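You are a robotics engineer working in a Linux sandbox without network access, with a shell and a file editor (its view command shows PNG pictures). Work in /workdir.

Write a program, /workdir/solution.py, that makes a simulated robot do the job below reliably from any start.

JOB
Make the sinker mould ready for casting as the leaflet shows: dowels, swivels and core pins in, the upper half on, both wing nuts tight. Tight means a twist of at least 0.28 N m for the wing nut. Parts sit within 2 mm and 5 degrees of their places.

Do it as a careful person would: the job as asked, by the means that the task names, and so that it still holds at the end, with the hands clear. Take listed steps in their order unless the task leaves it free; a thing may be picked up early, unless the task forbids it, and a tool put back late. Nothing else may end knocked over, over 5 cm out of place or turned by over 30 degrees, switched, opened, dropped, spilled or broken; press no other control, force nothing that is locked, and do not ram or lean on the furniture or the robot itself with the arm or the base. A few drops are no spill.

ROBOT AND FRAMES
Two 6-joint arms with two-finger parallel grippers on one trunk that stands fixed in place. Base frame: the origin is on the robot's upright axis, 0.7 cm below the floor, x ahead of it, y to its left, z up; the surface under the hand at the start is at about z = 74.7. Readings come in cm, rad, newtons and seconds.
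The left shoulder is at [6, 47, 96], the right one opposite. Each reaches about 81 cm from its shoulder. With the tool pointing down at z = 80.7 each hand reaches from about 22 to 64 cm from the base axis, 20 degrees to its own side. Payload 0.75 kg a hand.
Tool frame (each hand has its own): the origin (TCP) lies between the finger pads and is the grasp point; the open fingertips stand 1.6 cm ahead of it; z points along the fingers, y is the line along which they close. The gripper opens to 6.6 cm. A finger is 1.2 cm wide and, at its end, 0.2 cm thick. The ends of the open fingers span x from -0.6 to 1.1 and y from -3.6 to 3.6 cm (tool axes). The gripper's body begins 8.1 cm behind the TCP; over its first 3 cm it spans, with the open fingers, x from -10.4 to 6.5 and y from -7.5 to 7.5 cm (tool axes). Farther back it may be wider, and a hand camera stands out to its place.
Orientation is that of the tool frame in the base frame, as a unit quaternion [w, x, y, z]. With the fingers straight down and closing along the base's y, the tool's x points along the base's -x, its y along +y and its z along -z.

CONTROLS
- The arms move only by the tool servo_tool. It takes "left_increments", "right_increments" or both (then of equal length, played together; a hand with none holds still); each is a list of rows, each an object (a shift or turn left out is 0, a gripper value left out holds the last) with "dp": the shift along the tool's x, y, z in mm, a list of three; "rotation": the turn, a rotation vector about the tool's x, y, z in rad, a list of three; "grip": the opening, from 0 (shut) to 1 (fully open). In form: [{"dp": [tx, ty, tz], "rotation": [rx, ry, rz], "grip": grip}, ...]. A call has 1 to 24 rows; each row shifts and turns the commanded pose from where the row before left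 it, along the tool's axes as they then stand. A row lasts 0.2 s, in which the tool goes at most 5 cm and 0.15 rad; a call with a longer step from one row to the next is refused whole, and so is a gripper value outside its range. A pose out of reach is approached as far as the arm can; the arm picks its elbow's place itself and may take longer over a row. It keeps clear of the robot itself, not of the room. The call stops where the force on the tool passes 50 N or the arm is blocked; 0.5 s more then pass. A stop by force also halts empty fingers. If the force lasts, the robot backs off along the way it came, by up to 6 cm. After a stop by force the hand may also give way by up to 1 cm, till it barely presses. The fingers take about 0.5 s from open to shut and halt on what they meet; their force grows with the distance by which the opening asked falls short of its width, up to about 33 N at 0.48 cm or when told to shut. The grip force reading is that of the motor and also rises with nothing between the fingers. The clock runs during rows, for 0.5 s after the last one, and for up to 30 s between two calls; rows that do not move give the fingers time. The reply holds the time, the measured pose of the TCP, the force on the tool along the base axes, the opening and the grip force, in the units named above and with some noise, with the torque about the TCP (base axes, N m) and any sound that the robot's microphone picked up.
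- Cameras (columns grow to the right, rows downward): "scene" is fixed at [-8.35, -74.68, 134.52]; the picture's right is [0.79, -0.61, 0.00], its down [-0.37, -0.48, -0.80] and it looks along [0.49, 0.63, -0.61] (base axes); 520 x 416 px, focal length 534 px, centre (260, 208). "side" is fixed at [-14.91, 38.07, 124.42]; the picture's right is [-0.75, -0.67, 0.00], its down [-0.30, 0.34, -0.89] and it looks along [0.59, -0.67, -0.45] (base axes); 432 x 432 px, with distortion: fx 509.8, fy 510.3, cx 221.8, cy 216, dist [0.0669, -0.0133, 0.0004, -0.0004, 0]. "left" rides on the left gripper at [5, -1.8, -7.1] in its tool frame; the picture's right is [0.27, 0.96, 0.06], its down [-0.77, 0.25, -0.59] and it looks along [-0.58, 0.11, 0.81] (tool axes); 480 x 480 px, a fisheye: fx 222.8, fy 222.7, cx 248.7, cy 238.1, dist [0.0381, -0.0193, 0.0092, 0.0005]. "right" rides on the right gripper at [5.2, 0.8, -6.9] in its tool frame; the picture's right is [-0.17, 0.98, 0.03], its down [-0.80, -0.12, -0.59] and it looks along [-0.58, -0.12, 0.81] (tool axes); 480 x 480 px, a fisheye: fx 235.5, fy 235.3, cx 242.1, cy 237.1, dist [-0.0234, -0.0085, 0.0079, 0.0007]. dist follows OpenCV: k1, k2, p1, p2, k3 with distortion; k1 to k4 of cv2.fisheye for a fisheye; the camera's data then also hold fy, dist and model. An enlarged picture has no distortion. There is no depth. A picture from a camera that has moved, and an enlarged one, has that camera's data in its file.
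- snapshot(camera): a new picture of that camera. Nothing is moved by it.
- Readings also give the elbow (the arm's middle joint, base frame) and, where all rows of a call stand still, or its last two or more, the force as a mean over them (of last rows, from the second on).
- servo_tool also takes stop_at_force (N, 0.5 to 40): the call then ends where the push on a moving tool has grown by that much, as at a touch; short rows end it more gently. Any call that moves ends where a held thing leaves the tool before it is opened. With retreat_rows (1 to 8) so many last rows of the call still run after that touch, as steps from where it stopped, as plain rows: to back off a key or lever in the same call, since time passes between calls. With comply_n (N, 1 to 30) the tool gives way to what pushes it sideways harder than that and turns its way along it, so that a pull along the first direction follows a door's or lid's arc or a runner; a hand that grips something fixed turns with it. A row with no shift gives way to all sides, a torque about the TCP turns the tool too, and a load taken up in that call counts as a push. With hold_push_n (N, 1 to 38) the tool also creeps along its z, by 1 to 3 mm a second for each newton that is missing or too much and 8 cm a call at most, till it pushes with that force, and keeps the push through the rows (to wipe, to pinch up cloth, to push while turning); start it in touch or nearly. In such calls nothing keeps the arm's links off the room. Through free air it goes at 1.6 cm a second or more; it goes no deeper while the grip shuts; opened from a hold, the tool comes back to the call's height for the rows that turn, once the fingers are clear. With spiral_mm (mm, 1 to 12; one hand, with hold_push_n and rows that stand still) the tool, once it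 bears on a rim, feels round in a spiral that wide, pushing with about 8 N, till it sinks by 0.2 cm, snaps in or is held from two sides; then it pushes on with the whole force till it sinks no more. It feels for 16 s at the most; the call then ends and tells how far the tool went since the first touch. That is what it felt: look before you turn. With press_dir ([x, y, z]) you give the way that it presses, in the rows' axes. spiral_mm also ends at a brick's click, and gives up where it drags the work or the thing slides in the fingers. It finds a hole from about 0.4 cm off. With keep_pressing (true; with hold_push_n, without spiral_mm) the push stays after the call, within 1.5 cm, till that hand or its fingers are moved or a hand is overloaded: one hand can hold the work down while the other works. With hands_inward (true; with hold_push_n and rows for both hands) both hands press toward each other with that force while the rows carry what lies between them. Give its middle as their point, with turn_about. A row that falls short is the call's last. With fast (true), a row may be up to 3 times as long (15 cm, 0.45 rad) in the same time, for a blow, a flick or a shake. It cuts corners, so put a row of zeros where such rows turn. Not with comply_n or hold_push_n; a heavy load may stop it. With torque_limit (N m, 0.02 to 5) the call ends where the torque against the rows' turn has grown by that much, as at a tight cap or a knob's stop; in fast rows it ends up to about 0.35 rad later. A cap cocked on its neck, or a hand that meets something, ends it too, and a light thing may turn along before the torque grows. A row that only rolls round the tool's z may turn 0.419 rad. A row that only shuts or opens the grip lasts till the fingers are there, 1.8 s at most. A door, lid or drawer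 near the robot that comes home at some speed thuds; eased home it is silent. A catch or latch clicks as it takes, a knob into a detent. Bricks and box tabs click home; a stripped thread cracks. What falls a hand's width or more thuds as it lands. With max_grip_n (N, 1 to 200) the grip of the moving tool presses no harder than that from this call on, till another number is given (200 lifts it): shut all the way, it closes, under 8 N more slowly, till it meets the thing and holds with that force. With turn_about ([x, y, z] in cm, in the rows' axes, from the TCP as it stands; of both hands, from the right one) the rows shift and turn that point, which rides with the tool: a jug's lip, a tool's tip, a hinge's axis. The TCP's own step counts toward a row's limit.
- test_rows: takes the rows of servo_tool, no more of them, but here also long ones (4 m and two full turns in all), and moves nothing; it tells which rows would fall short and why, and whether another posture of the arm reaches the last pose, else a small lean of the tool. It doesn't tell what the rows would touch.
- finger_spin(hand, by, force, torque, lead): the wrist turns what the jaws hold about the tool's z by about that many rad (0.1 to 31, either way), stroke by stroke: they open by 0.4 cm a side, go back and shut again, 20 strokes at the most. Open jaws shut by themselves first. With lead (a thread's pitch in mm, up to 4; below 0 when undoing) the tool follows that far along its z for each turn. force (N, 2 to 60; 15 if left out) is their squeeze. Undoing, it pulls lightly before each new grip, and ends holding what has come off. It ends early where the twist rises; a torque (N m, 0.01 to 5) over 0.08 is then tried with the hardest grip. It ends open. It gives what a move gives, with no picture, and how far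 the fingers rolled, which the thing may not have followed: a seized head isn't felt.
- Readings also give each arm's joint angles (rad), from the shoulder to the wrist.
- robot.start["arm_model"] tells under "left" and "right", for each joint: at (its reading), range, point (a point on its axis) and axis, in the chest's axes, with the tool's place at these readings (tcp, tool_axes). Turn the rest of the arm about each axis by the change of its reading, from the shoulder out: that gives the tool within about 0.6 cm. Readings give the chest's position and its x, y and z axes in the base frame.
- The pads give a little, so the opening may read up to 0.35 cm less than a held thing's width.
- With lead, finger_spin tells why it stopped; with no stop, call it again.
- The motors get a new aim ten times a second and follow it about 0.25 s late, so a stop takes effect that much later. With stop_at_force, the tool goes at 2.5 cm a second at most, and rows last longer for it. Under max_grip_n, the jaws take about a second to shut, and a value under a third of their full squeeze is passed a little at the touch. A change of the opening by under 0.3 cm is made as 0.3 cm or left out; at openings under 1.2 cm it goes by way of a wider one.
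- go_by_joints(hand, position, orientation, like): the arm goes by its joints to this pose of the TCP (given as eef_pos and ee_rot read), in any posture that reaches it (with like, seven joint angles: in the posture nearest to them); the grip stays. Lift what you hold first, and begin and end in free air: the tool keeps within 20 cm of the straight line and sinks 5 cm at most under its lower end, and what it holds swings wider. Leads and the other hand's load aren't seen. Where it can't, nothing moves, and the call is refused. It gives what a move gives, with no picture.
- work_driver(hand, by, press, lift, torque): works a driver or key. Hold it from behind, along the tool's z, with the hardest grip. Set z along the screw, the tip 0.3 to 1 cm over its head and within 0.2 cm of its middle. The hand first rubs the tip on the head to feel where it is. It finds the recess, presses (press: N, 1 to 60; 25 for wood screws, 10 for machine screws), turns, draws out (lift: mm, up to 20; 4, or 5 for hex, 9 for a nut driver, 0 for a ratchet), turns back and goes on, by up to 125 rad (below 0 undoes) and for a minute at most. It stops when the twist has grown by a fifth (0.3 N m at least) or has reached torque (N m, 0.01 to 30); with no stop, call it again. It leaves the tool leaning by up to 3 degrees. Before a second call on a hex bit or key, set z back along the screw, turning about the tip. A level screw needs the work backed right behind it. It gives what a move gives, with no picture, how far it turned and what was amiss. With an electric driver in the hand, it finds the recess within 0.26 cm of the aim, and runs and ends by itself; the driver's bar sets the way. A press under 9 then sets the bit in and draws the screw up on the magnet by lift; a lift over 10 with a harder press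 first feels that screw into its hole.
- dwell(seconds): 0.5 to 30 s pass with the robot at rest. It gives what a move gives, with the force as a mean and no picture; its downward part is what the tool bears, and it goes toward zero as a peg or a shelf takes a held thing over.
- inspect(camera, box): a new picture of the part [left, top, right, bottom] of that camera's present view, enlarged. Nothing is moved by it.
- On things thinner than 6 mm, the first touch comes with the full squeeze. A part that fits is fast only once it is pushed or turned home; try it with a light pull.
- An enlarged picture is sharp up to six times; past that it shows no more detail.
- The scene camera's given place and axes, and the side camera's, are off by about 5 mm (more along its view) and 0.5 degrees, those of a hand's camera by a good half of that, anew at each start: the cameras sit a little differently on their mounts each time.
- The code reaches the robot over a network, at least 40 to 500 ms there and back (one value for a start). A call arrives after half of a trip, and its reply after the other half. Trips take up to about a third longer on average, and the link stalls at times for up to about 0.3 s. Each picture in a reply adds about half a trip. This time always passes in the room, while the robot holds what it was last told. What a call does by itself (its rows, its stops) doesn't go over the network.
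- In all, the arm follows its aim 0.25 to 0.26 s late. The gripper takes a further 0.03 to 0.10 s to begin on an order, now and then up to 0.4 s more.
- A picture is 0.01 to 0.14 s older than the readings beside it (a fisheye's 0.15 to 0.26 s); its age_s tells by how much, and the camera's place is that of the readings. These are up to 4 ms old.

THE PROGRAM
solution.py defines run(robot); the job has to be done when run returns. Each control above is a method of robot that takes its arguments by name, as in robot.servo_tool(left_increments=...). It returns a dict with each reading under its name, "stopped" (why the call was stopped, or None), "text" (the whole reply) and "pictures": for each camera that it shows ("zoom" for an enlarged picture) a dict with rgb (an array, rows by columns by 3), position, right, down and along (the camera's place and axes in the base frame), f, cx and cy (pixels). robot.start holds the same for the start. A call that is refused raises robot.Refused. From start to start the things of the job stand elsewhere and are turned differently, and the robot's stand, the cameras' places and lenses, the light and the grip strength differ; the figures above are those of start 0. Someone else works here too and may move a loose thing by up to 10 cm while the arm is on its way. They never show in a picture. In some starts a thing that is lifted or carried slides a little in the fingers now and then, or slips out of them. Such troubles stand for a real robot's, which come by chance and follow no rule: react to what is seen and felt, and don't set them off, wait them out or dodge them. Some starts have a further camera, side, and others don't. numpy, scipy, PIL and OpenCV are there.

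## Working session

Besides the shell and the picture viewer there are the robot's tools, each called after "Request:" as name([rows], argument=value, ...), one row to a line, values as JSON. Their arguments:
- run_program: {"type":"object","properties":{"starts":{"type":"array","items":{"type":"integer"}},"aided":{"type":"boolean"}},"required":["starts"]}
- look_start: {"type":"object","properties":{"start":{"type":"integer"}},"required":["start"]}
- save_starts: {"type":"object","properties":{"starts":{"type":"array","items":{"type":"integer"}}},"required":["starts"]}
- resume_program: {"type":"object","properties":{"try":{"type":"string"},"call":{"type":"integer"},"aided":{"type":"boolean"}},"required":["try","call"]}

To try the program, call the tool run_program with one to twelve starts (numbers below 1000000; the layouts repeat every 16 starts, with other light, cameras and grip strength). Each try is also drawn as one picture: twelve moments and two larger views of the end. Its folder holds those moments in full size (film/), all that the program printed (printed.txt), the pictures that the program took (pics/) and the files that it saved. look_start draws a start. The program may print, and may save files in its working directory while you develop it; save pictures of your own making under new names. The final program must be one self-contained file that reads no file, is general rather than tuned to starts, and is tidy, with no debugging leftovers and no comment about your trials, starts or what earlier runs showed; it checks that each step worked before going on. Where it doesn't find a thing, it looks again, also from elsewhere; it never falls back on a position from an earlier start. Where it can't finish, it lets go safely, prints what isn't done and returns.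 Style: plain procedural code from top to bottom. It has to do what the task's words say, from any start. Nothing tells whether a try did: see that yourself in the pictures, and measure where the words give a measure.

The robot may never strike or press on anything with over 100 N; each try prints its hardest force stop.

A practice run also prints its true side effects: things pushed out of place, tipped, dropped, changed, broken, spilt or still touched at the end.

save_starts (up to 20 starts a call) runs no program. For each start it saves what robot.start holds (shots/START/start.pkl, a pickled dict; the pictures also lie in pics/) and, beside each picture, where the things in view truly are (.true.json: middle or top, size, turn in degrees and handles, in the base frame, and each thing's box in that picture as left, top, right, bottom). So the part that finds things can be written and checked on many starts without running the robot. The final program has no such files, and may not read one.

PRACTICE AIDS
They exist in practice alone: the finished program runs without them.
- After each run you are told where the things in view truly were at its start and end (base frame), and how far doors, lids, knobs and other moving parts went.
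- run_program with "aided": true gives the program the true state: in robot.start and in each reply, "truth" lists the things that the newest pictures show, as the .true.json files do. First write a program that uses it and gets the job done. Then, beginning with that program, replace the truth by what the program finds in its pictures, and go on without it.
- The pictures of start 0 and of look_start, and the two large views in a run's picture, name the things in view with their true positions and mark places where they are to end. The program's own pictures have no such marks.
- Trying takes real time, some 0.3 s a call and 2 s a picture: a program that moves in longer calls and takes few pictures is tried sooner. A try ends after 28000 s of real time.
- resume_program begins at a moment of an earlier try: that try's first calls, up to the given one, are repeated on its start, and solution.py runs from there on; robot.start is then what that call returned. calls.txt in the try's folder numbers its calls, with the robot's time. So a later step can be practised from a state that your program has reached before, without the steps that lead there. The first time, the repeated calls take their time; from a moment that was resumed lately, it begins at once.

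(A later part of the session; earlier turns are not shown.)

```bash
cd /workdir && ls && wc -l src/*.py && cat build.sh && cat src/a_head.py src/b_arm.py
```

```text
G.pkl
__pycache__
bak
build.sh
dev.py
devrun.py
devtail.py
dv.py
fits.pkl
fits2.pkl
layouts.pkl
lib0.py
mont.py
pics
plot.py
rough.pkl
runs
shots
show.py
sol.py
solution.py
src
start0
t1.py
t10.py
t11.py
t12.py
t13.py
t14.py
t15.py
t2.py
t3.py
t4.py
t5.py
t6.py
t7.py
t8.py
t9.py
tmp
tplan.py
tq.py
vis0.py
x1.py
x2.py
x3.py
x4.py
x5.py
x6.py
   82 src/a_head.py
  210 src/b_arm.py
  161 src/c_see.py
  139 src/d_shapes.py
   70 src/e_room.py
  150 src/f_calib.py
   65 src/g_kinds.py
  109 src/h_survey.py
  130 src/i_plan.py
  121 src/j_hands.py
  199 src/k_put.py
   96 src/l_main.py
 1532 total
#!/bin/bash
cd /workdir; cat src/*.py devrun.py $1 devtail.py > solution.py; cat src/*.py > sol.py; python3 -c "import ast;ast.parse(open('solution.py').read())"
"""Make the sinker mould ready for casting.

Lengths are in cm and poses are 4 x 4 matrices.  The working frame is that of the lower mould half, which is screwed
to the bench: origin in the middle of its top face, x along it, y to its back, z up.  Both arms calibrate themselves
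by looking at it.  Shapes are given at their nominal size; world.size is the measured factor on all of them.
"""
from types import SimpleNamespace

import cv2
import numpy as np
from scipy.optimize import least_squares, linear_sum_assignment
from scipy.spatial.transform import Rotation

BENCH, PLATE, STUD_TOP, LID = -2.76, -2.2, 3.13, 1.8    # nominal heights of bench, base plate, studs and upper half
JAW, TIP = 6.6, 1.6                                     # widest opening; the fingertips' place along the tool
FIRST_TURN, TIGHT = 1., .55                             # rad that start a wing nut on its thread; N m that it is given
RELAY = 1.3                                             # effort of putting a part down and taking it anew
UP = np.array([0., 0., 1.])

world = SimpleNamespace()
inv = np.linalg.inv
norm = np.linalg.norm


class Trouble(Exception):
    """A step did not work out."""


# ---------------------------------------------------------------- poses

def rot(vector):
    return Rotation.from_rotvec(vector).as_matrix()


def rotvec(matrix):
    return Rotation.from_matrix(matrix[..., :3, :3]).as_rotvec()


def frame(place=(0, 0, 0), turn=(0, 0, 0)):
    """Pose (or poses) from a place and a rotation vector."""
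    place, turn = np.broadcast_arrays(np.asarray(place, float), np.asarray(turn, float))
    pose = np.zeros(place.shape[:-1] + (4, 4))
    pose[..., :3, :3], pose[..., :3, 3], pose[..., 3, 3] = rot(turn.copy()), place, 1
    return pose


def spin(axis, angle):
    """Turn (or turns) about the x, y or z axis."""
    return frame(turn=np.multiply.outer(angle, np.eye(3)[axis]))


def raised(pose, height):
    return frame(UP * height) @ pose


def apply(pose, points):
    return np.asarray(points) @ pose[:3, :3].T + pose[:3, 3]


def unit(vector):
    return vector / (norm(vector, axis=-1, keepdims=True) + 1e-12)


def yaw_of(pose):
    return np.arctan2(pose[1, 0], pose[0, 0])


def offset(pose, goal):
    """Shift and turn, in outer axes, that take a pose to the goal."""
    return np.r_[goal[:3, 3] - pose[:3, 3], rotvec(goal[:3, :3] @ pose[:3, :3].T)]


def nudged(pose, change):
    out = frame(turn=change[3:]) @ pose
    out[:3, 3] = pose[:3, 3] + change[:3]
    return out


def grid(*axes):
    return np.stack(np.meshgrid(*axes, indexing='ij'), -1).reshape(-1, len(axes)).astype(float)


# ---------------------------------------------------------------- arms

SLACK = np.array([1.7, 13, 7.5, 3, 3.2, 2]) / 1000     # half the band in which friction holds each joint, rad
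STIFFNESS = np.array([45, 280, 250, 130, 130, 10])      # N m per rad
JOINT_LOW = np.array([-2.9, -1.7, .52, -1.5, .35, -2.92])
JOINT_HIGH = np.array([2.9, 1.2, 2.6, 1.5, 2.12, 2.92])


def read_pose(reply, hand):
    pose = frame(reply[hand + '_eef_pos'])
    pose[:3, :3] = Rotation.from_quat(np.roll(reply[hand + '_ee_rot'], -1)).as_matrix()
    return pose


def camera_pose(picture):
    pose = frame(picture['position'])
    pose[:3, :3] = rot(rotvec(np.array([picture['right'], picture['down'], picture['along']]).T))
    return pose


def make_arm(start, hand):
    model, lens = start['arm_model'][hand], start['pictures'][hand]
    shoulder, elbow, wrist = np.array(model['point'])[[1, 3, 5]]
    outward = np.cross(model['axis'][1], UP)
    arm = SimpleNamespace(
        hand=hand, sign=np.sign(model['axis'][0][2]), shoulder=shoulder + start['chest position'],
        links=(norm(elbow - shoulder), norm(wrist - elbow), norm(model['tcp'] - wrist)),
        crank=np.arctan2((elbow - shoulder) @ outward, (elbow - shoulder)[2]) - model['at'][1],
        lens=lens, mount=inv(read_pose(start, hand)) @ camera_pose(lens),
        zero=np.zeros(6), base=np.eye(4), mount_error=np.eye(4), sightings=[], heading=np.zeros(6), opening=JAW,
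        lead=np.zeros(6), tare=0., held=None, focus=np.eye(4))
    arm.aim = joints_for(arm, read_pose(start, hand))
    return arm


def forward(arm, joints):
    """Tool pose (or poses) in the robot's base frame."""
    q = np.moveaxis(joints, -1, 0)
    upper, fore, tool = (frame(UP * length) for length in arm.links)
    return (frame(arm.shoulder) @ spin(2, arm.sign * q[0]) @ spin(1, q[1] + arm.crank) @ upper
            @ spin(1, q[2] - arm.crank) @ fore @ spin(2, arm.sign * q[3]) @ spin(1, q[4])
            @ spin(2, arm.sign * q[5]) @ tool)


def joints_for(arm, pose):
    """Joint angles for a tool pose (or poses) in the base frame; the arm is straight where it is too short."""
    upper, fore, tool = arm.links
    wrist = pose[..., :3, 3] - tool * pose[..., :3, 2] - arm.shoulder
    swing = np.arctan2(wrist[..., 1], wrist[..., 0])
    bend = np.arccos(np.clip(((wrist ** 2).sum(-1) - upper ** 2 - fore ** 2) / (2 * upper * fore), -1, 1))
    lean = (np.arctan2(norm(wrist[..., :2], axis=-1), wrist[..., 2])
            - np.arctan2(fore * np.sin(bend), upper + fore * np.cos(bend)))
    rest = spin(1, -lean - bend) @ spin(2, -swing) @ pose
    return np.stack([arm.sign * swing, lean - arm.crank, bend + arm.crank,
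                     arm.sign * np.arctan2(rest[..., 1, 2], rest[..., 0, 2]), np.arccos(np.clip(rest[..., 2, 2], -1, 1)),
                     arm.sign * np.arctan2(rest[..., 2, 1], -rest[..., 2, 0])], -1)


def tool_at(arm, joints):
    """True tool pose at these joint readings."""
    return arm.base @ forward(arm, joints + arm.zero)


def solve(arm, pose):
    """Joint readings at which the tool truly has this pose."""
    return joints_for(arm, inv(arm.base) @ pose) - arm.zero


def leeway(joints):
    """How far the joints are from their limits; below zero is out of reach."""
    return np.minimum(joints - JOINT_LOW, JOINT_HIGH - joints).min(-1)


def joints_now(arm):
    return np.delete(world.reply[arm.hand + '_joint angles'], 2)


def correction(arm):
    """Takes poses as the robot reads them to true ones."""
    return tool_at(arm, joints_now(arm)) @ inv(forward(arm, joints_now(arm)))


def tool_now(arm):
    return correction(arm) @ read_pose(world.reply, arm.hand)


def gap_now(arm):
    return world.reply[arm.hand + '_finger_gap']


def bearing(arm):
    """The upward force on the tool."""
    return world.reply[arm.hand + '_wrist_force'][2] - arm.tare


def jacobian(arm, focus):
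    joints = joints_now(arm)
    here = tool_at(arm, joints) @ focus
    return np.array([offset(here, there) for there in tool_at(arm, joints + 1e-4 * np.eye(6)) @ focus]).T / 1e-4


def play(arm, aims, **options):
    """Command one set of joint angles a row.  Tells whether the robot stopped short in a harmless way."""
    for first in range(0, len(aims), 24):
        path = np.vstack([arm.aim, aims[first:first + 24]])
        poses = forward(arm, path)
        rows = [{'dp': (step[:3, 3] * 10).tolist(), 'rotation': rotvec(step).tolist(), 'grip': arm.opening / JAW}
                for step in inv(poses[:-1]) @ poses[1:]]
        world.reply = world.robot.servo_tool(**{arm.hand + '_increments': rows}, **options)
        arm.aim, reason = path[-1], world.reply['stopped'] or ''
        if reason or 'out of reach' in world.reply['text']: print('STOP', reason, [l for l in world.reply['text'].split('\n') if 'reach' in l])  #DEV
        if reason:
            arm.aim, arm.heading, arm.lead = joints_now(arm), np.zeros(6), np.zeros(6)
            if 'blocked' in reason or 'limit' in reason or ('left the tool' in reason and arm.held):
                raise Trouble(reason)
            return True
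    return False


def follow(arm, way, pace=3.5, rest=0, **options):
    """Move the joints through the readings in `way`, with a soft start and end.  A joint is commanded ahead by its
    friction while it is to move, and to the middle of its friction band while it is to stand.  What it trails by
    beyond that is noted whenever the tool is in free air."""
    way = np.vstack([joints_now(arm), way])
    fine = np.vstack([way[0]] + [np.linspace(a, b, 9)[1:] for a, b in zip(way, way[1:])])
    poses = forward(arm, fine + arm.lead)
    steps = inv(poses[:-1]) @ poses[1:]
    rows = np.r_[0, np.cumsum(np.maximum(norm(steps[:, :3, 3], axis=1) / pace, norm(rotvec(steps), axis=1) / .1))]
    speed = np.r_[.4, np.ones(int(rows[-1] + .2)), .4] if rows[-1] > .4 else np.ones(1)
    marks = np.cumsum(speed) / speed.sum() * rows[-1]
    joints = np.array([np.interp(marks, rows, column) for column in fine.T]).T
    headings = np.clip(np.diff(joints, axis=0, prepend=way[:1]) / 1e-3, -1, 1)
    aims, arm.heading = joints + arm.lead + headings * SLACK, headings[-1]
    stopped = play(arm, np.r_[aims, aims[[-1] * rest]], **options)
    if abs(bearing(arm)) < 3.5 or tool_now(arm)[2, 3] > 8:
        arm.lead = arm.aim - joints_now(arm) - arm.heading * SLACK
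    return stopped


def glide(arm, goal, pace=1.5, rest=0, **options):
    """Move the tool in a straight line, as far as the joints go."""
    here = tool_now(arm)
    way = np.array([solve(arm, nudged(here, offset(here, goal) * part)) for part in np.linspace(0, 1, 7)])
    return follow(arm, np.clip(way[1:] + joints_now(arm) - way[0], JOINT_LOW - .07, JOINT_HIGH + .05), pace, rest, **options)


def nudge(arm, error, allowed, focus):
    """Work off a small error of the pose with the wrist, and with no more of the sticky big joints than needed."""
    slope, wanted, weights = jacobian(arm, focus) / allowed[:, None], error / allowed, np.array([8, 8, 1, 1, 1, 1])
    for free in sorted(grid(*[[0, 1]] * 3, *[[1]] * 3), key=sum):
        change = np.linalg.lstsq(slope * free * weights[:, None], wanted * weights, rcond=1e-9)[0]
        if abs(wanted - slope @ change).max() < .9:
            break
    follow(arm, np.maximum(joints_now(arm) + .7 * change, JOINT_LOW - .1))


def settle(arm, goal, across, height, tilt=.02, yaw=.02, focus=np.eye(4), tries=14):
    """Correct the pose of `focus`, a frame that rides with the tool, until it is this near the goal.  A tool that
    bears on something goes no lower."""
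    allowed = np.array([across, across, height, tilt, tilt, yaw])
    for attempt in range(tries):
        error = offset(tool_now(arm) @ focus, goal)
        if bearing(arm) > 7:
            error[2] = max(error[2], .08 * (bearing(arm) - 7))
        print('   settle', error[:3], np.degrees(error[3:]).round(1), bearing(arm))  #DEV
        if max(norm(error[:2]) / across, *abs(error / allowed)) < 1 + .05 * attempt:
            return True
        nudge(arm, error, allowed, focus)
    return False


def give(arm, force, focus):
    """How far the joints have to be commanded on for `focus` to press down with this force."""
    return -jacobian(arm, focus)[2] / 100 * force / STIFFNESS


def press(arm, goal, force, focus):
    """Aim `focus` at the goal and press it straight down.  Gives its pose; the push stays on."""
    joints = joints_now(arm) + solve(arm, goal @ inv(focus)) - solve(arm, tool_now(arm)) + arm.lead
    extra = give(arm, force, focus)
    aim = np.minimum(joints + extra + np.clip(extra, -SLACK, SLACK), JOINT_HIGH + arm.lead + .015)
    play(arm, np.linspace(arm.aim, aim, 4 + int(abs(force - bearing(arm)) / 3))[1:])
    print('   press', force, offset(goal, tool_now(arm) @ focus)[:3], (tool_now(arm) @ focus)[2, 3].round(3), world.reply[arm.hand + '_wrist_force'])  #DEV
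    return tool_now(arm) @ focus


def ease(arm):
    """Take off any push."""
    arm.heading = np.zeros(6)
    play(arm, np.linspace(arm.aim, joints_now(arm) + arm.lead, 5)[1:])


def rub(arm, goals, force, focus, pace=.12):
    """Take `focus` through these poses while it presses down."""
    way = joints_now(arm) + solve(arm, goals @ inv(focus)) - solve(arm, tool_now(arm))
    follow(arm, np.minimum(way + give(arm, force, focus), JOINT_HIGH), pace)
    print('   rub', offset(goals[-1], tool_now(arm) @ focus), (tool_now(arm) @ focus)[2, 3].round(3), world.reply[arm.hand + '_wrist_force'])  #DEV


def roll(arm, angle, pace=.4, **options):
    """Turn the last joint alone."""
    parts = np.linspace(0, 1, 2 + int(abs(angle) / pace))[1:]
    return play(arm, arm.aim + np.outer(parts, [0, 0, 0, 0, 0, angle]), **options)


def set_jaws(arm, opening):
    arm.opening = float(np.clip(opening, 0, JAW))
    play(arm, arm.aim[None])
```

```bash
cd /workdir && cat src/c_see.py src/d_shapes.py src/e_room.py
```

```text
# ---------------------------------------------------------------- pictures

def look(arm, points, margin=0.):
    """An enlarged picture of the hand camera that holds these points."""
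    local = apply(inv(tool_now(arm) @ arm.mount @ arm.mount_error), points)
    lens = arm.lens
    angle = np.minimum(np.arctan2(norm(local[:, :2], axis=1), local[:, 2]), 1.05)
    radius = lens['f'] * angle * np.polyval(np.r_[lens['dist'][3::-1], 1], angle ** 2)
    spots = unit(local[:, :2]) * radius[:, None] + [lens['cx'], lens['cy']]
    middle, half = (spots.max(0) + spots.min(0)) / 2, np.maximum(np.ptp(spots, axis=0) / 2 + margin, 30)
    box = np.clip([middle - half, middle + half], 0, lens['rgb'].shape[1::-1])
    picture = world.robot.inspect(camera=arm.hand, box=box.round().astype(int).ravel().tolist())['pictures']['zoom']
    view = make_view(picture, correction(arm) @ camera_pose(picture) @ arm.mount_error)
    for side in (-1, 1):
        cover(view, apply(tool_now(arm), finger(gap_now(arm), side, [-.04, 4.5])))
        cover(view, apply(tool_now(arm), finger(gap_now(arm), side, [4.5, 6.5])))
    return view


def make_view(picture, pose):
    return SimpleNamespace(rgb=picture['rgb'], tones={0: 16 * np.sqrt(picture['rgb'].astype(np.float32) + 4)},
                           pose=pose, read=camera_pose(picture), focal=picture['f'],
                           centre=np.array([picture['cx'], picture['cy']]) - .5,
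                           free=np.pad(np.ones(np.subtract(picture['rgb'].shape[:2], 6), np.uint8), 3))


def pixels(view, points):
    local = apply(inv(view.pose), points)
    return local[..., :2] / np.maximum(local[..., 2:], .1) * view.focal + view.centre


def cover(view, solid):
    """Leave out of a picture what this convex body hides."""
    hull = cv2.convexHull(np.clip(pixels(view, solid), -2e4, 2e4).round().astype(np.int32))
    cv2.fillConvexPoly(view.free, hull, 0)
    cv2.polylines(view.free, [hull], True, 0, 3 + int(view.focal / 100))


def in_view(view, spots):
    spots = np.clip(spots + .5, 0, np.subtract(view.free.shape[::-1], 1)).astype(int)
    return view.free[spots[..., 1], spots[..., 0]] > 0


def tones(view, blur):
    if blur not in view.tones:
        view.tones[blur] = cv2.GaussianBlur(view.tones[0], (0, 0), blur)
    return view.tones[blur]


def sample(image, spots):
    spots = spots.astype(np.float32)
    return cv2.remap(image, spots[..., 0], spots[..., 1], cv2.INTER_LINEAR, borderMode=cv2.BORDER_REPLICATE)


def trace(view, outline, pose):
    """A shape's visible edges: their points, pixels, normals in the picture and signs."""
    edge = outline(apply(inv(pose), view.pose[:3, 3]) / world.size)
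    points = edge[:, :3] * world.size
    spots = pixels(view, apply(pose, points))
    along = unit(pixels(view, apply(pose, points + .01 * edge[:, 3:6])) - spots)
    return points, spots, along[:, ::-1] * [1, -1], edge[:, 6]


def nearest_edges(view, spots, normals, signs, reach):
    """Distance along each normal to the likeliest edge in the picture, and that edge's contrast."""
    step = max(1, round(reach / 10))
    ticks = np.arange(-int(reach / step) - 2, int(reach / step) + 3) * step
    strip = sample(tones(view, .7 * step), spots[:, None] + normals[:, None] * ticks[:, None])
    change = (strip[:, 2:] - strip[:, :-2]) / 2
    contrast = np.sqrt((change ** 2).mean(2)) * (signs[:, None] * change.mean(2) >= 0)
    before, here, after = contrast[:, :-2], contrast[:, 1:-1], contrast[:, 2:]
    peak = (here >= before) & (here > after)
    places = ticks[2:-2] + peak * step * .5 * (before - after) / np.minimum(before - 2 * here + after, -1e-6)
    best = np.arange(len(spots)), np.argmax(peak * here / (here + 8) * np.exp(-(places / reach) ** 2), 1)
    return places[best], (here * peak)[best] * in_view(view, spots)


def fit(views, outline, guess, spread, reaches=(12, 8, 5, 3, 3), axes=np.eye(4)):
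    """Lay a shape's edges onto those in the pictures.  `spread` says how far off the guess may be, along and about
    the axes.  Gives the pose, and the share of its edges that were found."""
    root = np.kron(np.eye(2), axes[:3, :3].T @ guess[:3, :3]) / np.array(spread)[:, None]
    pose, prior = guess, root.T @ root
    for reach in reaches:
        found = []
        for view in views:
            points, spots, normals, signs = trace(view, outline, pose)
            distance, contrast = nearest_edges(view, spots, normals, signs, reach)
            found.append((view, points, normals, spots + normals * distance[:, None], contrast))
        for width in np.array([.6, .4, .25]) * reach:
            away = inv(guess) @ pose
            matrix, pull, hits = prior.copy(), -prior @ np.r_[away[:3, 3], rotvec(away)], []
            for view, points, normals, goals, contrast in found:
                seen = inv(view.pose) @ pose
                local = apply(seen, points)
                miss = ((goals - pixels(view, apply(pose, points))) * normals).sum(1)
                depth = np.maximum(local[:, 2:], .1)
                slope = np.c_[normals, -(normals * local[:, :2] / depth).sum(1)] * view.focal / depth @ seen[:3, :3]
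                slope = np.c_[slope, np.cross(points, slope)]
                weight = contrast ** 2 / (contrast ** 2 + 16) / (1 + (miss / width) ** 2) ** 2 / (.6 * reach) ** 2
                matrix += slope.T @ (slope * weight[:, None])
                pull += slope.T @ (weight * miss)
                hits += list(((abs(miss) < .55 * reach) & (contrast > 2.5))[in_view(view, goals)])
            change = np.linalg.solve(matrix, pull)
            pose = pose @ frame(change[:3], change[3:])
    return pose, np.sum(hits) / max(len(hits), 12)


def top_view(view, centre, half, cell):
    """The picture as it falls on the level plane through `centre`: its tones, and where they are valid."""
    ticks = np.arange(-half, half + 1) * cell
    spots = pixels(view, grid(ticks, ticks, [0]).reshape(len(ticks), len(ticks), 3) + centre)
    grain = norm(pixels(view, centre + [cell, 0, 0]) - pixels(view, centre))
    return sample(tones(view, max(.7, round(.4 * grain))), spots), in_view(view, spots)


def edge_field(image, valid):
    """Edge directions as complex numbers of twice the angle, near 1 in size wherever an edge is clear."""
    slope = (cv2.Sobel(image, cv2.CV_32F, 0, 1) + 1j * cv2.Sobel(image, cv2.CV_32F, 1, 0)) / 8
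    field = (slope ** 2).mean(2)
    field *= valid / (abs(field) + 16)
    return cv2.GaussianBlur(field.real, (0, 0), .8) + 1j * cv2.GaussianBlur(field.imag, (0, 0), .8)


def cast(view, points, height):
    """Where the lines of sight through these points meet a level plane."""
    eye = view.pose[:3, 3]
    return eye + (points - eye) * (height - eye[2]) / (points[..., 2:] - eye[2])


def search(view, outline, poses, radius, cell):
    """Slide a shape over a level plane, from each of the poses (which share their place).  Best matches first."""
    centre, shapes = poses[0][:3, 3], []
    for pose in poses:
        edge = outline(apply(inv(pose), view.pose[:3, 3]) / world.size)[::2]
        flat = cast(view, apply(pose, edge[:, :3] * world.size), centre[2])
        along = unit(cast(view, apply(pose, edge[:, :3] * world.size + .01 * edge[:, 3:6]), centre[2]) - flat)
        shapes.append((np.round((flat - centre) / cell).astype(int).clip(-150, 150),
                       -((along[:, 0] - 1j * along[:, 1]) ** 2).astype(np.complex64)))
    span, extent = round(radius / cell), max(abs(cells).max() for cells, _ in shapes) + 2
    field = edge_field(*top_view(view, centre, span + extent, cell))
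    windows = np.lib.stride_tricks.sliding_window_view(field, (2 * span + 1, 2 * span + 1))
    matches = []
    for pose, (cells, wanted) in zip(poses, shapes):
        scores = np.tensordot(wanted, windows[cells[:, 0] + extent, cells[:, 1] + extent], 1).real / len(cells)
        shift = (np.array(np.unravel_index(scores.argmax(), scores.shape)) - span) * cell
        nearer = (view.pose[2, 3] - pose[2, 3]) / (view.pose[2, 3] - centre[2])
        matches.append((scores.max(), frame([*shift * nearer, 0]) @ pose))
    return sorted(matches, key=lambda match: -match[0])


def spot(view, outline, poses, radius, cell, spread, tries=3):
    """Search for a shape and fit the best matches.  Gives the best pose and the share of its edges that were found."""
    best = poses[0], 0.
    for score, pose in search(view, outline, poses, radius, cell)[:tries]:
        if score > .2:
            pose, share = fit([view], outline, fit([view], outline, pose, spread, (10, 8, 6))[0], spread, (5, 3, 2, 2))
            share *= min(1, in_view(view, trace(view, outline, pose)[1]).mean() / .6)
            best = max(best, (pose, share), key=lambda found: found[1])
    return best


# ---------------------------------------------------------------- shapes
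# An outline gives the edges that show from the point `eye`, one row each: point, direction and a sign, which is 1
# where the left side is the lighter one, -1 where it is the darker one and 0 where that is open.

def line(start, end, count, sign=0):
    start, end = np.array(start, float), np.array(end, float)
    parts = (np.arange(count)[:, None] + .5) / count
    return np.c_[start + (end - start) * parts, np.tile(unit(end - start), (count, 1)), np.full(count, sign)]


def arc(centre, wide, deep, count, sign=0, start=0., end=2 * np.pi):
    angle = start + (end - start) * (np.arange(count) + .5) / count
    cos, sin, none = np.cos(angle), np.sin(angle), np.zeros(count)
    return np.c_[np.c_[wide * cos, deep * sin, none] + centre, -wide * sin, deep * cos, none, none + sign]


def flanks(eye, start, end, radius, count, sign=0):
    """The two sides of a round rod; the sign is that of its inside."""
    start, end = np.array(start, float), np.array(end, float)
    axis = unit(end - start)
    toward = eye - start - axis * ((eye - start) @ axis)
    near = min(1., radius / (norm(toward) + 1e-9))
    front, side = unit(toward) * radius * near, np.cross(axis, unit(toward)) * radius * np.sqrt(1 - near ** 2)
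    return np.r_[line(start + front + side, end + front + side, count, sign),
                 line(end + front - side, start + front - side, count, sign)]


def behind(eye, edge, low, high):
    """Which edge points a box hides."""
    way = eye - edge[:, :3] + 1e-9
    first, second = (np.array(low) + .02 - edge[:, :3]) / way, (np.array(high) - .02 - edge[:, :3]) / way
    return np.maximum(np.minimum(first, second).max(1), 0) < np.minimum(np.maximum(first, second).min(1), 1)


def mould_outline(eye):
    edge = [line([9.7, 2.81, 0], [-9.7, 2.81, 0], 40), line([-11.4, -5.8, PLATE], [11.4, -5.8, PLATE], 24)]
    for x in (-5.8, 0, 5.8):
        edge += [arc([x, .1, 0], 1.195, 1.195, 26, -1, -1.07, 4.21), line([x + .487, -2.7, 0], [x + .487, -1.1, 0], 6, -1),
                 line([x - .487, -1.1, 0], [x - .487, -2.7, 0], 6, -1)]
    for end in (-1, 1):
        edge += [line([9.8 * end, -2.7, 0], [9.8 * end, 2.7, 0], 14), arc([7.3 * end, 1.9, 0], .405, .405, 16, -1),
                 line([11.59 * end, -5.6, PLATE], [11.59 * end, 3.1, PLATE], 10),
                 flanks(eye, [8.5 * end, 0, .3], [8.5 * end, 0, 3], .4, 6), arc([8.5 * end, 0, STUD_TOP], .3, .3, 8)]
        edge += [line([a * end, -2.81, 0], [b * end, -2.81, 0], 6) for a, b in ((.6, 2.55), (3.25, 5.2), (6.4, 9.7))]
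        edge += [arc([10.7 * end, y, -2.15], .335, .335, 10, 1) for y in (-4.8, 2.2)]
        for side in (-1, 1):
            x = 2.9 * end
            edge += [arc([x, .2, 0], 1, 1.59, 14, -1, 1.57 * side + .3, 1.57 * side + 2.84),
                     line([x + .232 * side, -2.1 - .6 * side, 0], [x + .232 * side, -2.1 + .6 * side, 0], 5, -1),
                     line([x + .232 * side, 2.2 - .3 * side, 0], [x + .232 * side, 2.2 + .3 * side, 0], 3, -1),
                     line([x + .485 * side, -5.3, -.74], [x + .485 * side, -3.9, -.74], 4),
                     line([x - .4, -4.61 + .79 * side, -.74], [x + .4, -4.61 + .79 * side, -.74], 2)]
    edge = np.vstack(edge)
    return edge[~behind(eye, edge, [-9.95, -2.95, PLATE], [9.95, 2.95, 0])]


LEAFLET = apply(spin(0, 1.1), grid([-21, 21], [0, 29.7], [0]))


def leaflet_outline(eye):
    foot, top, other_foot, other_top = LEAFLET / world.size
    return np.r_[line(foot, other_foot, 80), line(foot, .7 * foot + .3 * top, 16),
                 line(other_foot, .7 * other_foot + .3 * other_top, 16)]


def turned(axis, *profile):
    """Corner points of a round body, from pairs of a place along the axis and the radius there."""
    rings = [arc([0, 0, place], radius, radius, 40)[:, :3] for place, radius in profile]
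    return np.roll(np.vstack(rings), axis - 2, axis=1)


def silhouette(eye, solids, spacing, sign=0):
    """The outer edge of several convex bodies."""
    across = unit(np.cross(eye, [.01, .02, 1]))
    plane = np.array([across, np.cross(unit(eye), across)]).T
    loops, edges = [], []
    for solid in solids:
        flat = solid @ plane / (1 - solid @ eye / (eye @ eye))[:, None]
        order = cv2.convexHull(flat.astype(np.float32), returnPoints=False).ravel()
        loops.append(np.c_[solid, flat][np.r_[order, order[0]]])
    for loop in loops:
        sides = np.diff(loop, axis=0)
        lengths = np.r_[0, np.cumsum(norm(sides[:, 3:], axis=1))]
        marks = np.interp(np.arange(spacing / 2, lengths[-1], spacing), lengths, np.arange(len(loop)) * .9999)
        points = loop[marks.astype(int)] + sides[marks.astype(int)] * (marks % 1)[:, None]
        shown = np.ones(len(marks), bool)
        for other in loops:
            if other is not loop:
                normals = unit(np.diff(other[:, [4, 3]], axis=0) * [1, -1])
                shown &= (points[:, 3:] @ normals.T - (other[1:, 3:] * normals).sum(1)).max(1) > .03
        edges.append(np.c_[points[:, :3], unit(sides[marks.astype(int), :3]), np.full(len(marks), sign)][shown])
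    return np.vstack(edges)


DOWEL = [turned(2, (-1.5, .28), (-1.3, .39), (1.3, .39), (1.5, .28))]
BARREL = [turned(1, (-.8, .25), (-.52, .41), (0, .435), (.52, .41), (.8, .25))]
PIN = [turned(1, (-1.5, .55), (-1.33, .7), (1.33, .7), (1.5, .55)), turned(1, (1.5, .15), (6.8, .15))]
WING = np.array([[x, y, z] for x, z in ((.7, .35), (1.39, .72), (1.88, 1.42), (1.81, 1.9), (1.41, 2), (1, 1.6), (.62, .95))
                 for y in (-.17, .17)])
NUT = [turned(2, (0, .85), (1, .675)), WING, WING * [-1, 1, 1]]


def dowel_outline(eye):
    return silhouette(eye, DOWEL, .1)


def seated_dowel_outline(eye):
    return silhouette(eye, [turned(2, (1.3, .39), (1.5, .28))], .06)


def swivel_outline(eye):
    rings = np.vstack([arc([0, 1.56 * end, 0], .528, .528, 22, 0, .5 - 1.57 * end, 5.78 - 1.57 * end) for end in (-1, 1)])
    wire = np.pad(.107 * unit(np.cross(rings[:, 3:6], eye - rings[:, :3])), ((0, 0), (0, 4)))
    return np.r_[rings + wire, rings - wire, silhouette(eye, BARREL, .15)]


def pin_outline(eye):
    return silhouette(eye, PIN, .17)


def nut_outline(eye):
    top = [arc([0, 0, 1], radius, radius, 24) for radius in (.4, .675) if unit(eye)[2] > .2]
    return np.vstack([silhouette(eye, NUT, .15)] + top)


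def lid_outline(eye):
    edge = [silhouette(eye, [grid([-9.8, 9.8], [-2.8, 2.8], [LID])], .45),
            silhouette(eye, [grid([-6.5, 6.5], [-2.53, -1.37], [LID])], .6)]
    edge += [arc([x, .2, LID], .75, .75, 14) for x in (-5.8, -2.9, 0, 2.9, 5.8)]
    for end in (-1, 1):
        edge += [arc([8.5 * end, 0, LID], .44, .44, 16, -1), arc([7.3 * end, 1.9, LID], .41, .41, 16, -1)]
    return np.vstack(edge)


def closed_outline(eye):
    studs = [edge for x in (-8.5, 8.5) for edge in (flanks(eye, [x, 0, LID], [x, 0, 3], .4, 6), arc([x, 0, STUD_TOP], .3, .3, 16))]
    return np.vstack([lid_outline(eye)] + studs)


# ---------------------------------------------------------------- keeping clear of things

def box(pose, low, high):
    return inv(pose @ frame(np.add(low, high) / 2)), np.subtract(high, low) / 2


def distances(points, boxes):
    """How far each point is outside the nearest box."""
    nearest = np.full(points.shape[:-1], 99.)
    for inward, half in boxes:
        beyond = abs(apply(inward, points)) - half
        nearest = np.minimum(nearest, norm(np.maximum(beyond, 0), axis=-1) + np.minimum(beyond.max(-1), 0))
    return nearest


def swept(poses, points):
    return np.einsum('nij,pj->npi', poses[:, :3, :3], points) + poses[:, None, :3, 3]


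def finger(opening, side, depths, across=2):
    """Points on a finger, in tool axes, at these distances from its tip; it tapers toward the tip."""
    depth, wide, thick = grid(depths, np.linspace(0, 1, 2 * across - 1), np.linspace(0, 1, across)).T
    return np.c_[-.17 - .46 * depth + wide * (1.04 + .66 * depth),
                 side * (opening / 2 + thick * np.minimum(.15 + .47 * depth, 3)), TIP - depth]


BODY = np.r_[grid([-10.4, -4.5, 2.5], np.linspace(-7.5, 7.5, 9), [-7.7]), grid([4.5, 6.5], np.linspace(-3, 3, 5), [-7.8]),
             grid([-10.4, 6.5], [-7.5, 7.5], [-11.1]), grid([-4, 4], [-4, 4], [-16, -23])]


def hand(opening, depths=(0, 3, 6), across=2):
    return np.r_[BODY, finger(opening, 1, depths, across), finger(opening, -1, depths, across)]


def walls(arm):
    """The robot's own stand and the leaflet."""
    return ([box(arm.base, [-50, -80, 0], [14, 80, 90])]
            + [box(pose @ spin(0, 1.1), [-21, 0, -15], [21, 29.7, 0]) for pose in world.leaflet])


def corners(kind, pose, margin=0.):
    points = np.vstack(kind.solids)
    return apply(pose, points + margin * unit(points - points.mean(0)))


def headroom(arm, joints):
    """How far the hand and its load stay from all that is on the bench, for each set of joint angles."""
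    points = swept(tool_at(arm, joints), np.r_[hand(JAW), corners(arm.held.kind, arm.focus)] if arm.held else hand(JAW))
    return np.minimum(points[..., 2] - STUD_TOP - .5, distances(points, walls(arm))).min(1)


def travel(arm, goal, rest=0):
    """Go to these joint angles on an arc that is just high enough."""
    parts = np.linspace(0, 1, 17)[:, None]
    straight = joints_now(arm) + parts * (goal - joints_now(arm))
    ends = np.minimum(headroom(arm, straight[[0, -1]]), 3) - .3
    needed = np.minimum(ends[0] + 12 * parts, ends[1] + 12 * (1 - parts)).clip(max=3).ravel()
    bows = grid([0], [0, -.1, -.2, -.35, -.55, -.8], [0, -.25, .25, -.5, .5], [0], [0, -.4, .4], [0])
    best = -np.inf, straight
    for bow in sorted(bows, key=norm):
        way = straight + np.sin(np.pi * parts) * bow
        room = (headroom(arm, way) - needed).min()
        if leeway(way).min() >= min(0, leeway(straight).min()) and room > best[0]:
            best = room, way
        if best[0] >= 0:
            break
    arm.aim, arm.lead = arm.aim - arm.lead, np.zeros(6)
    follow(arm, best[1][1:], rest=rest)
```

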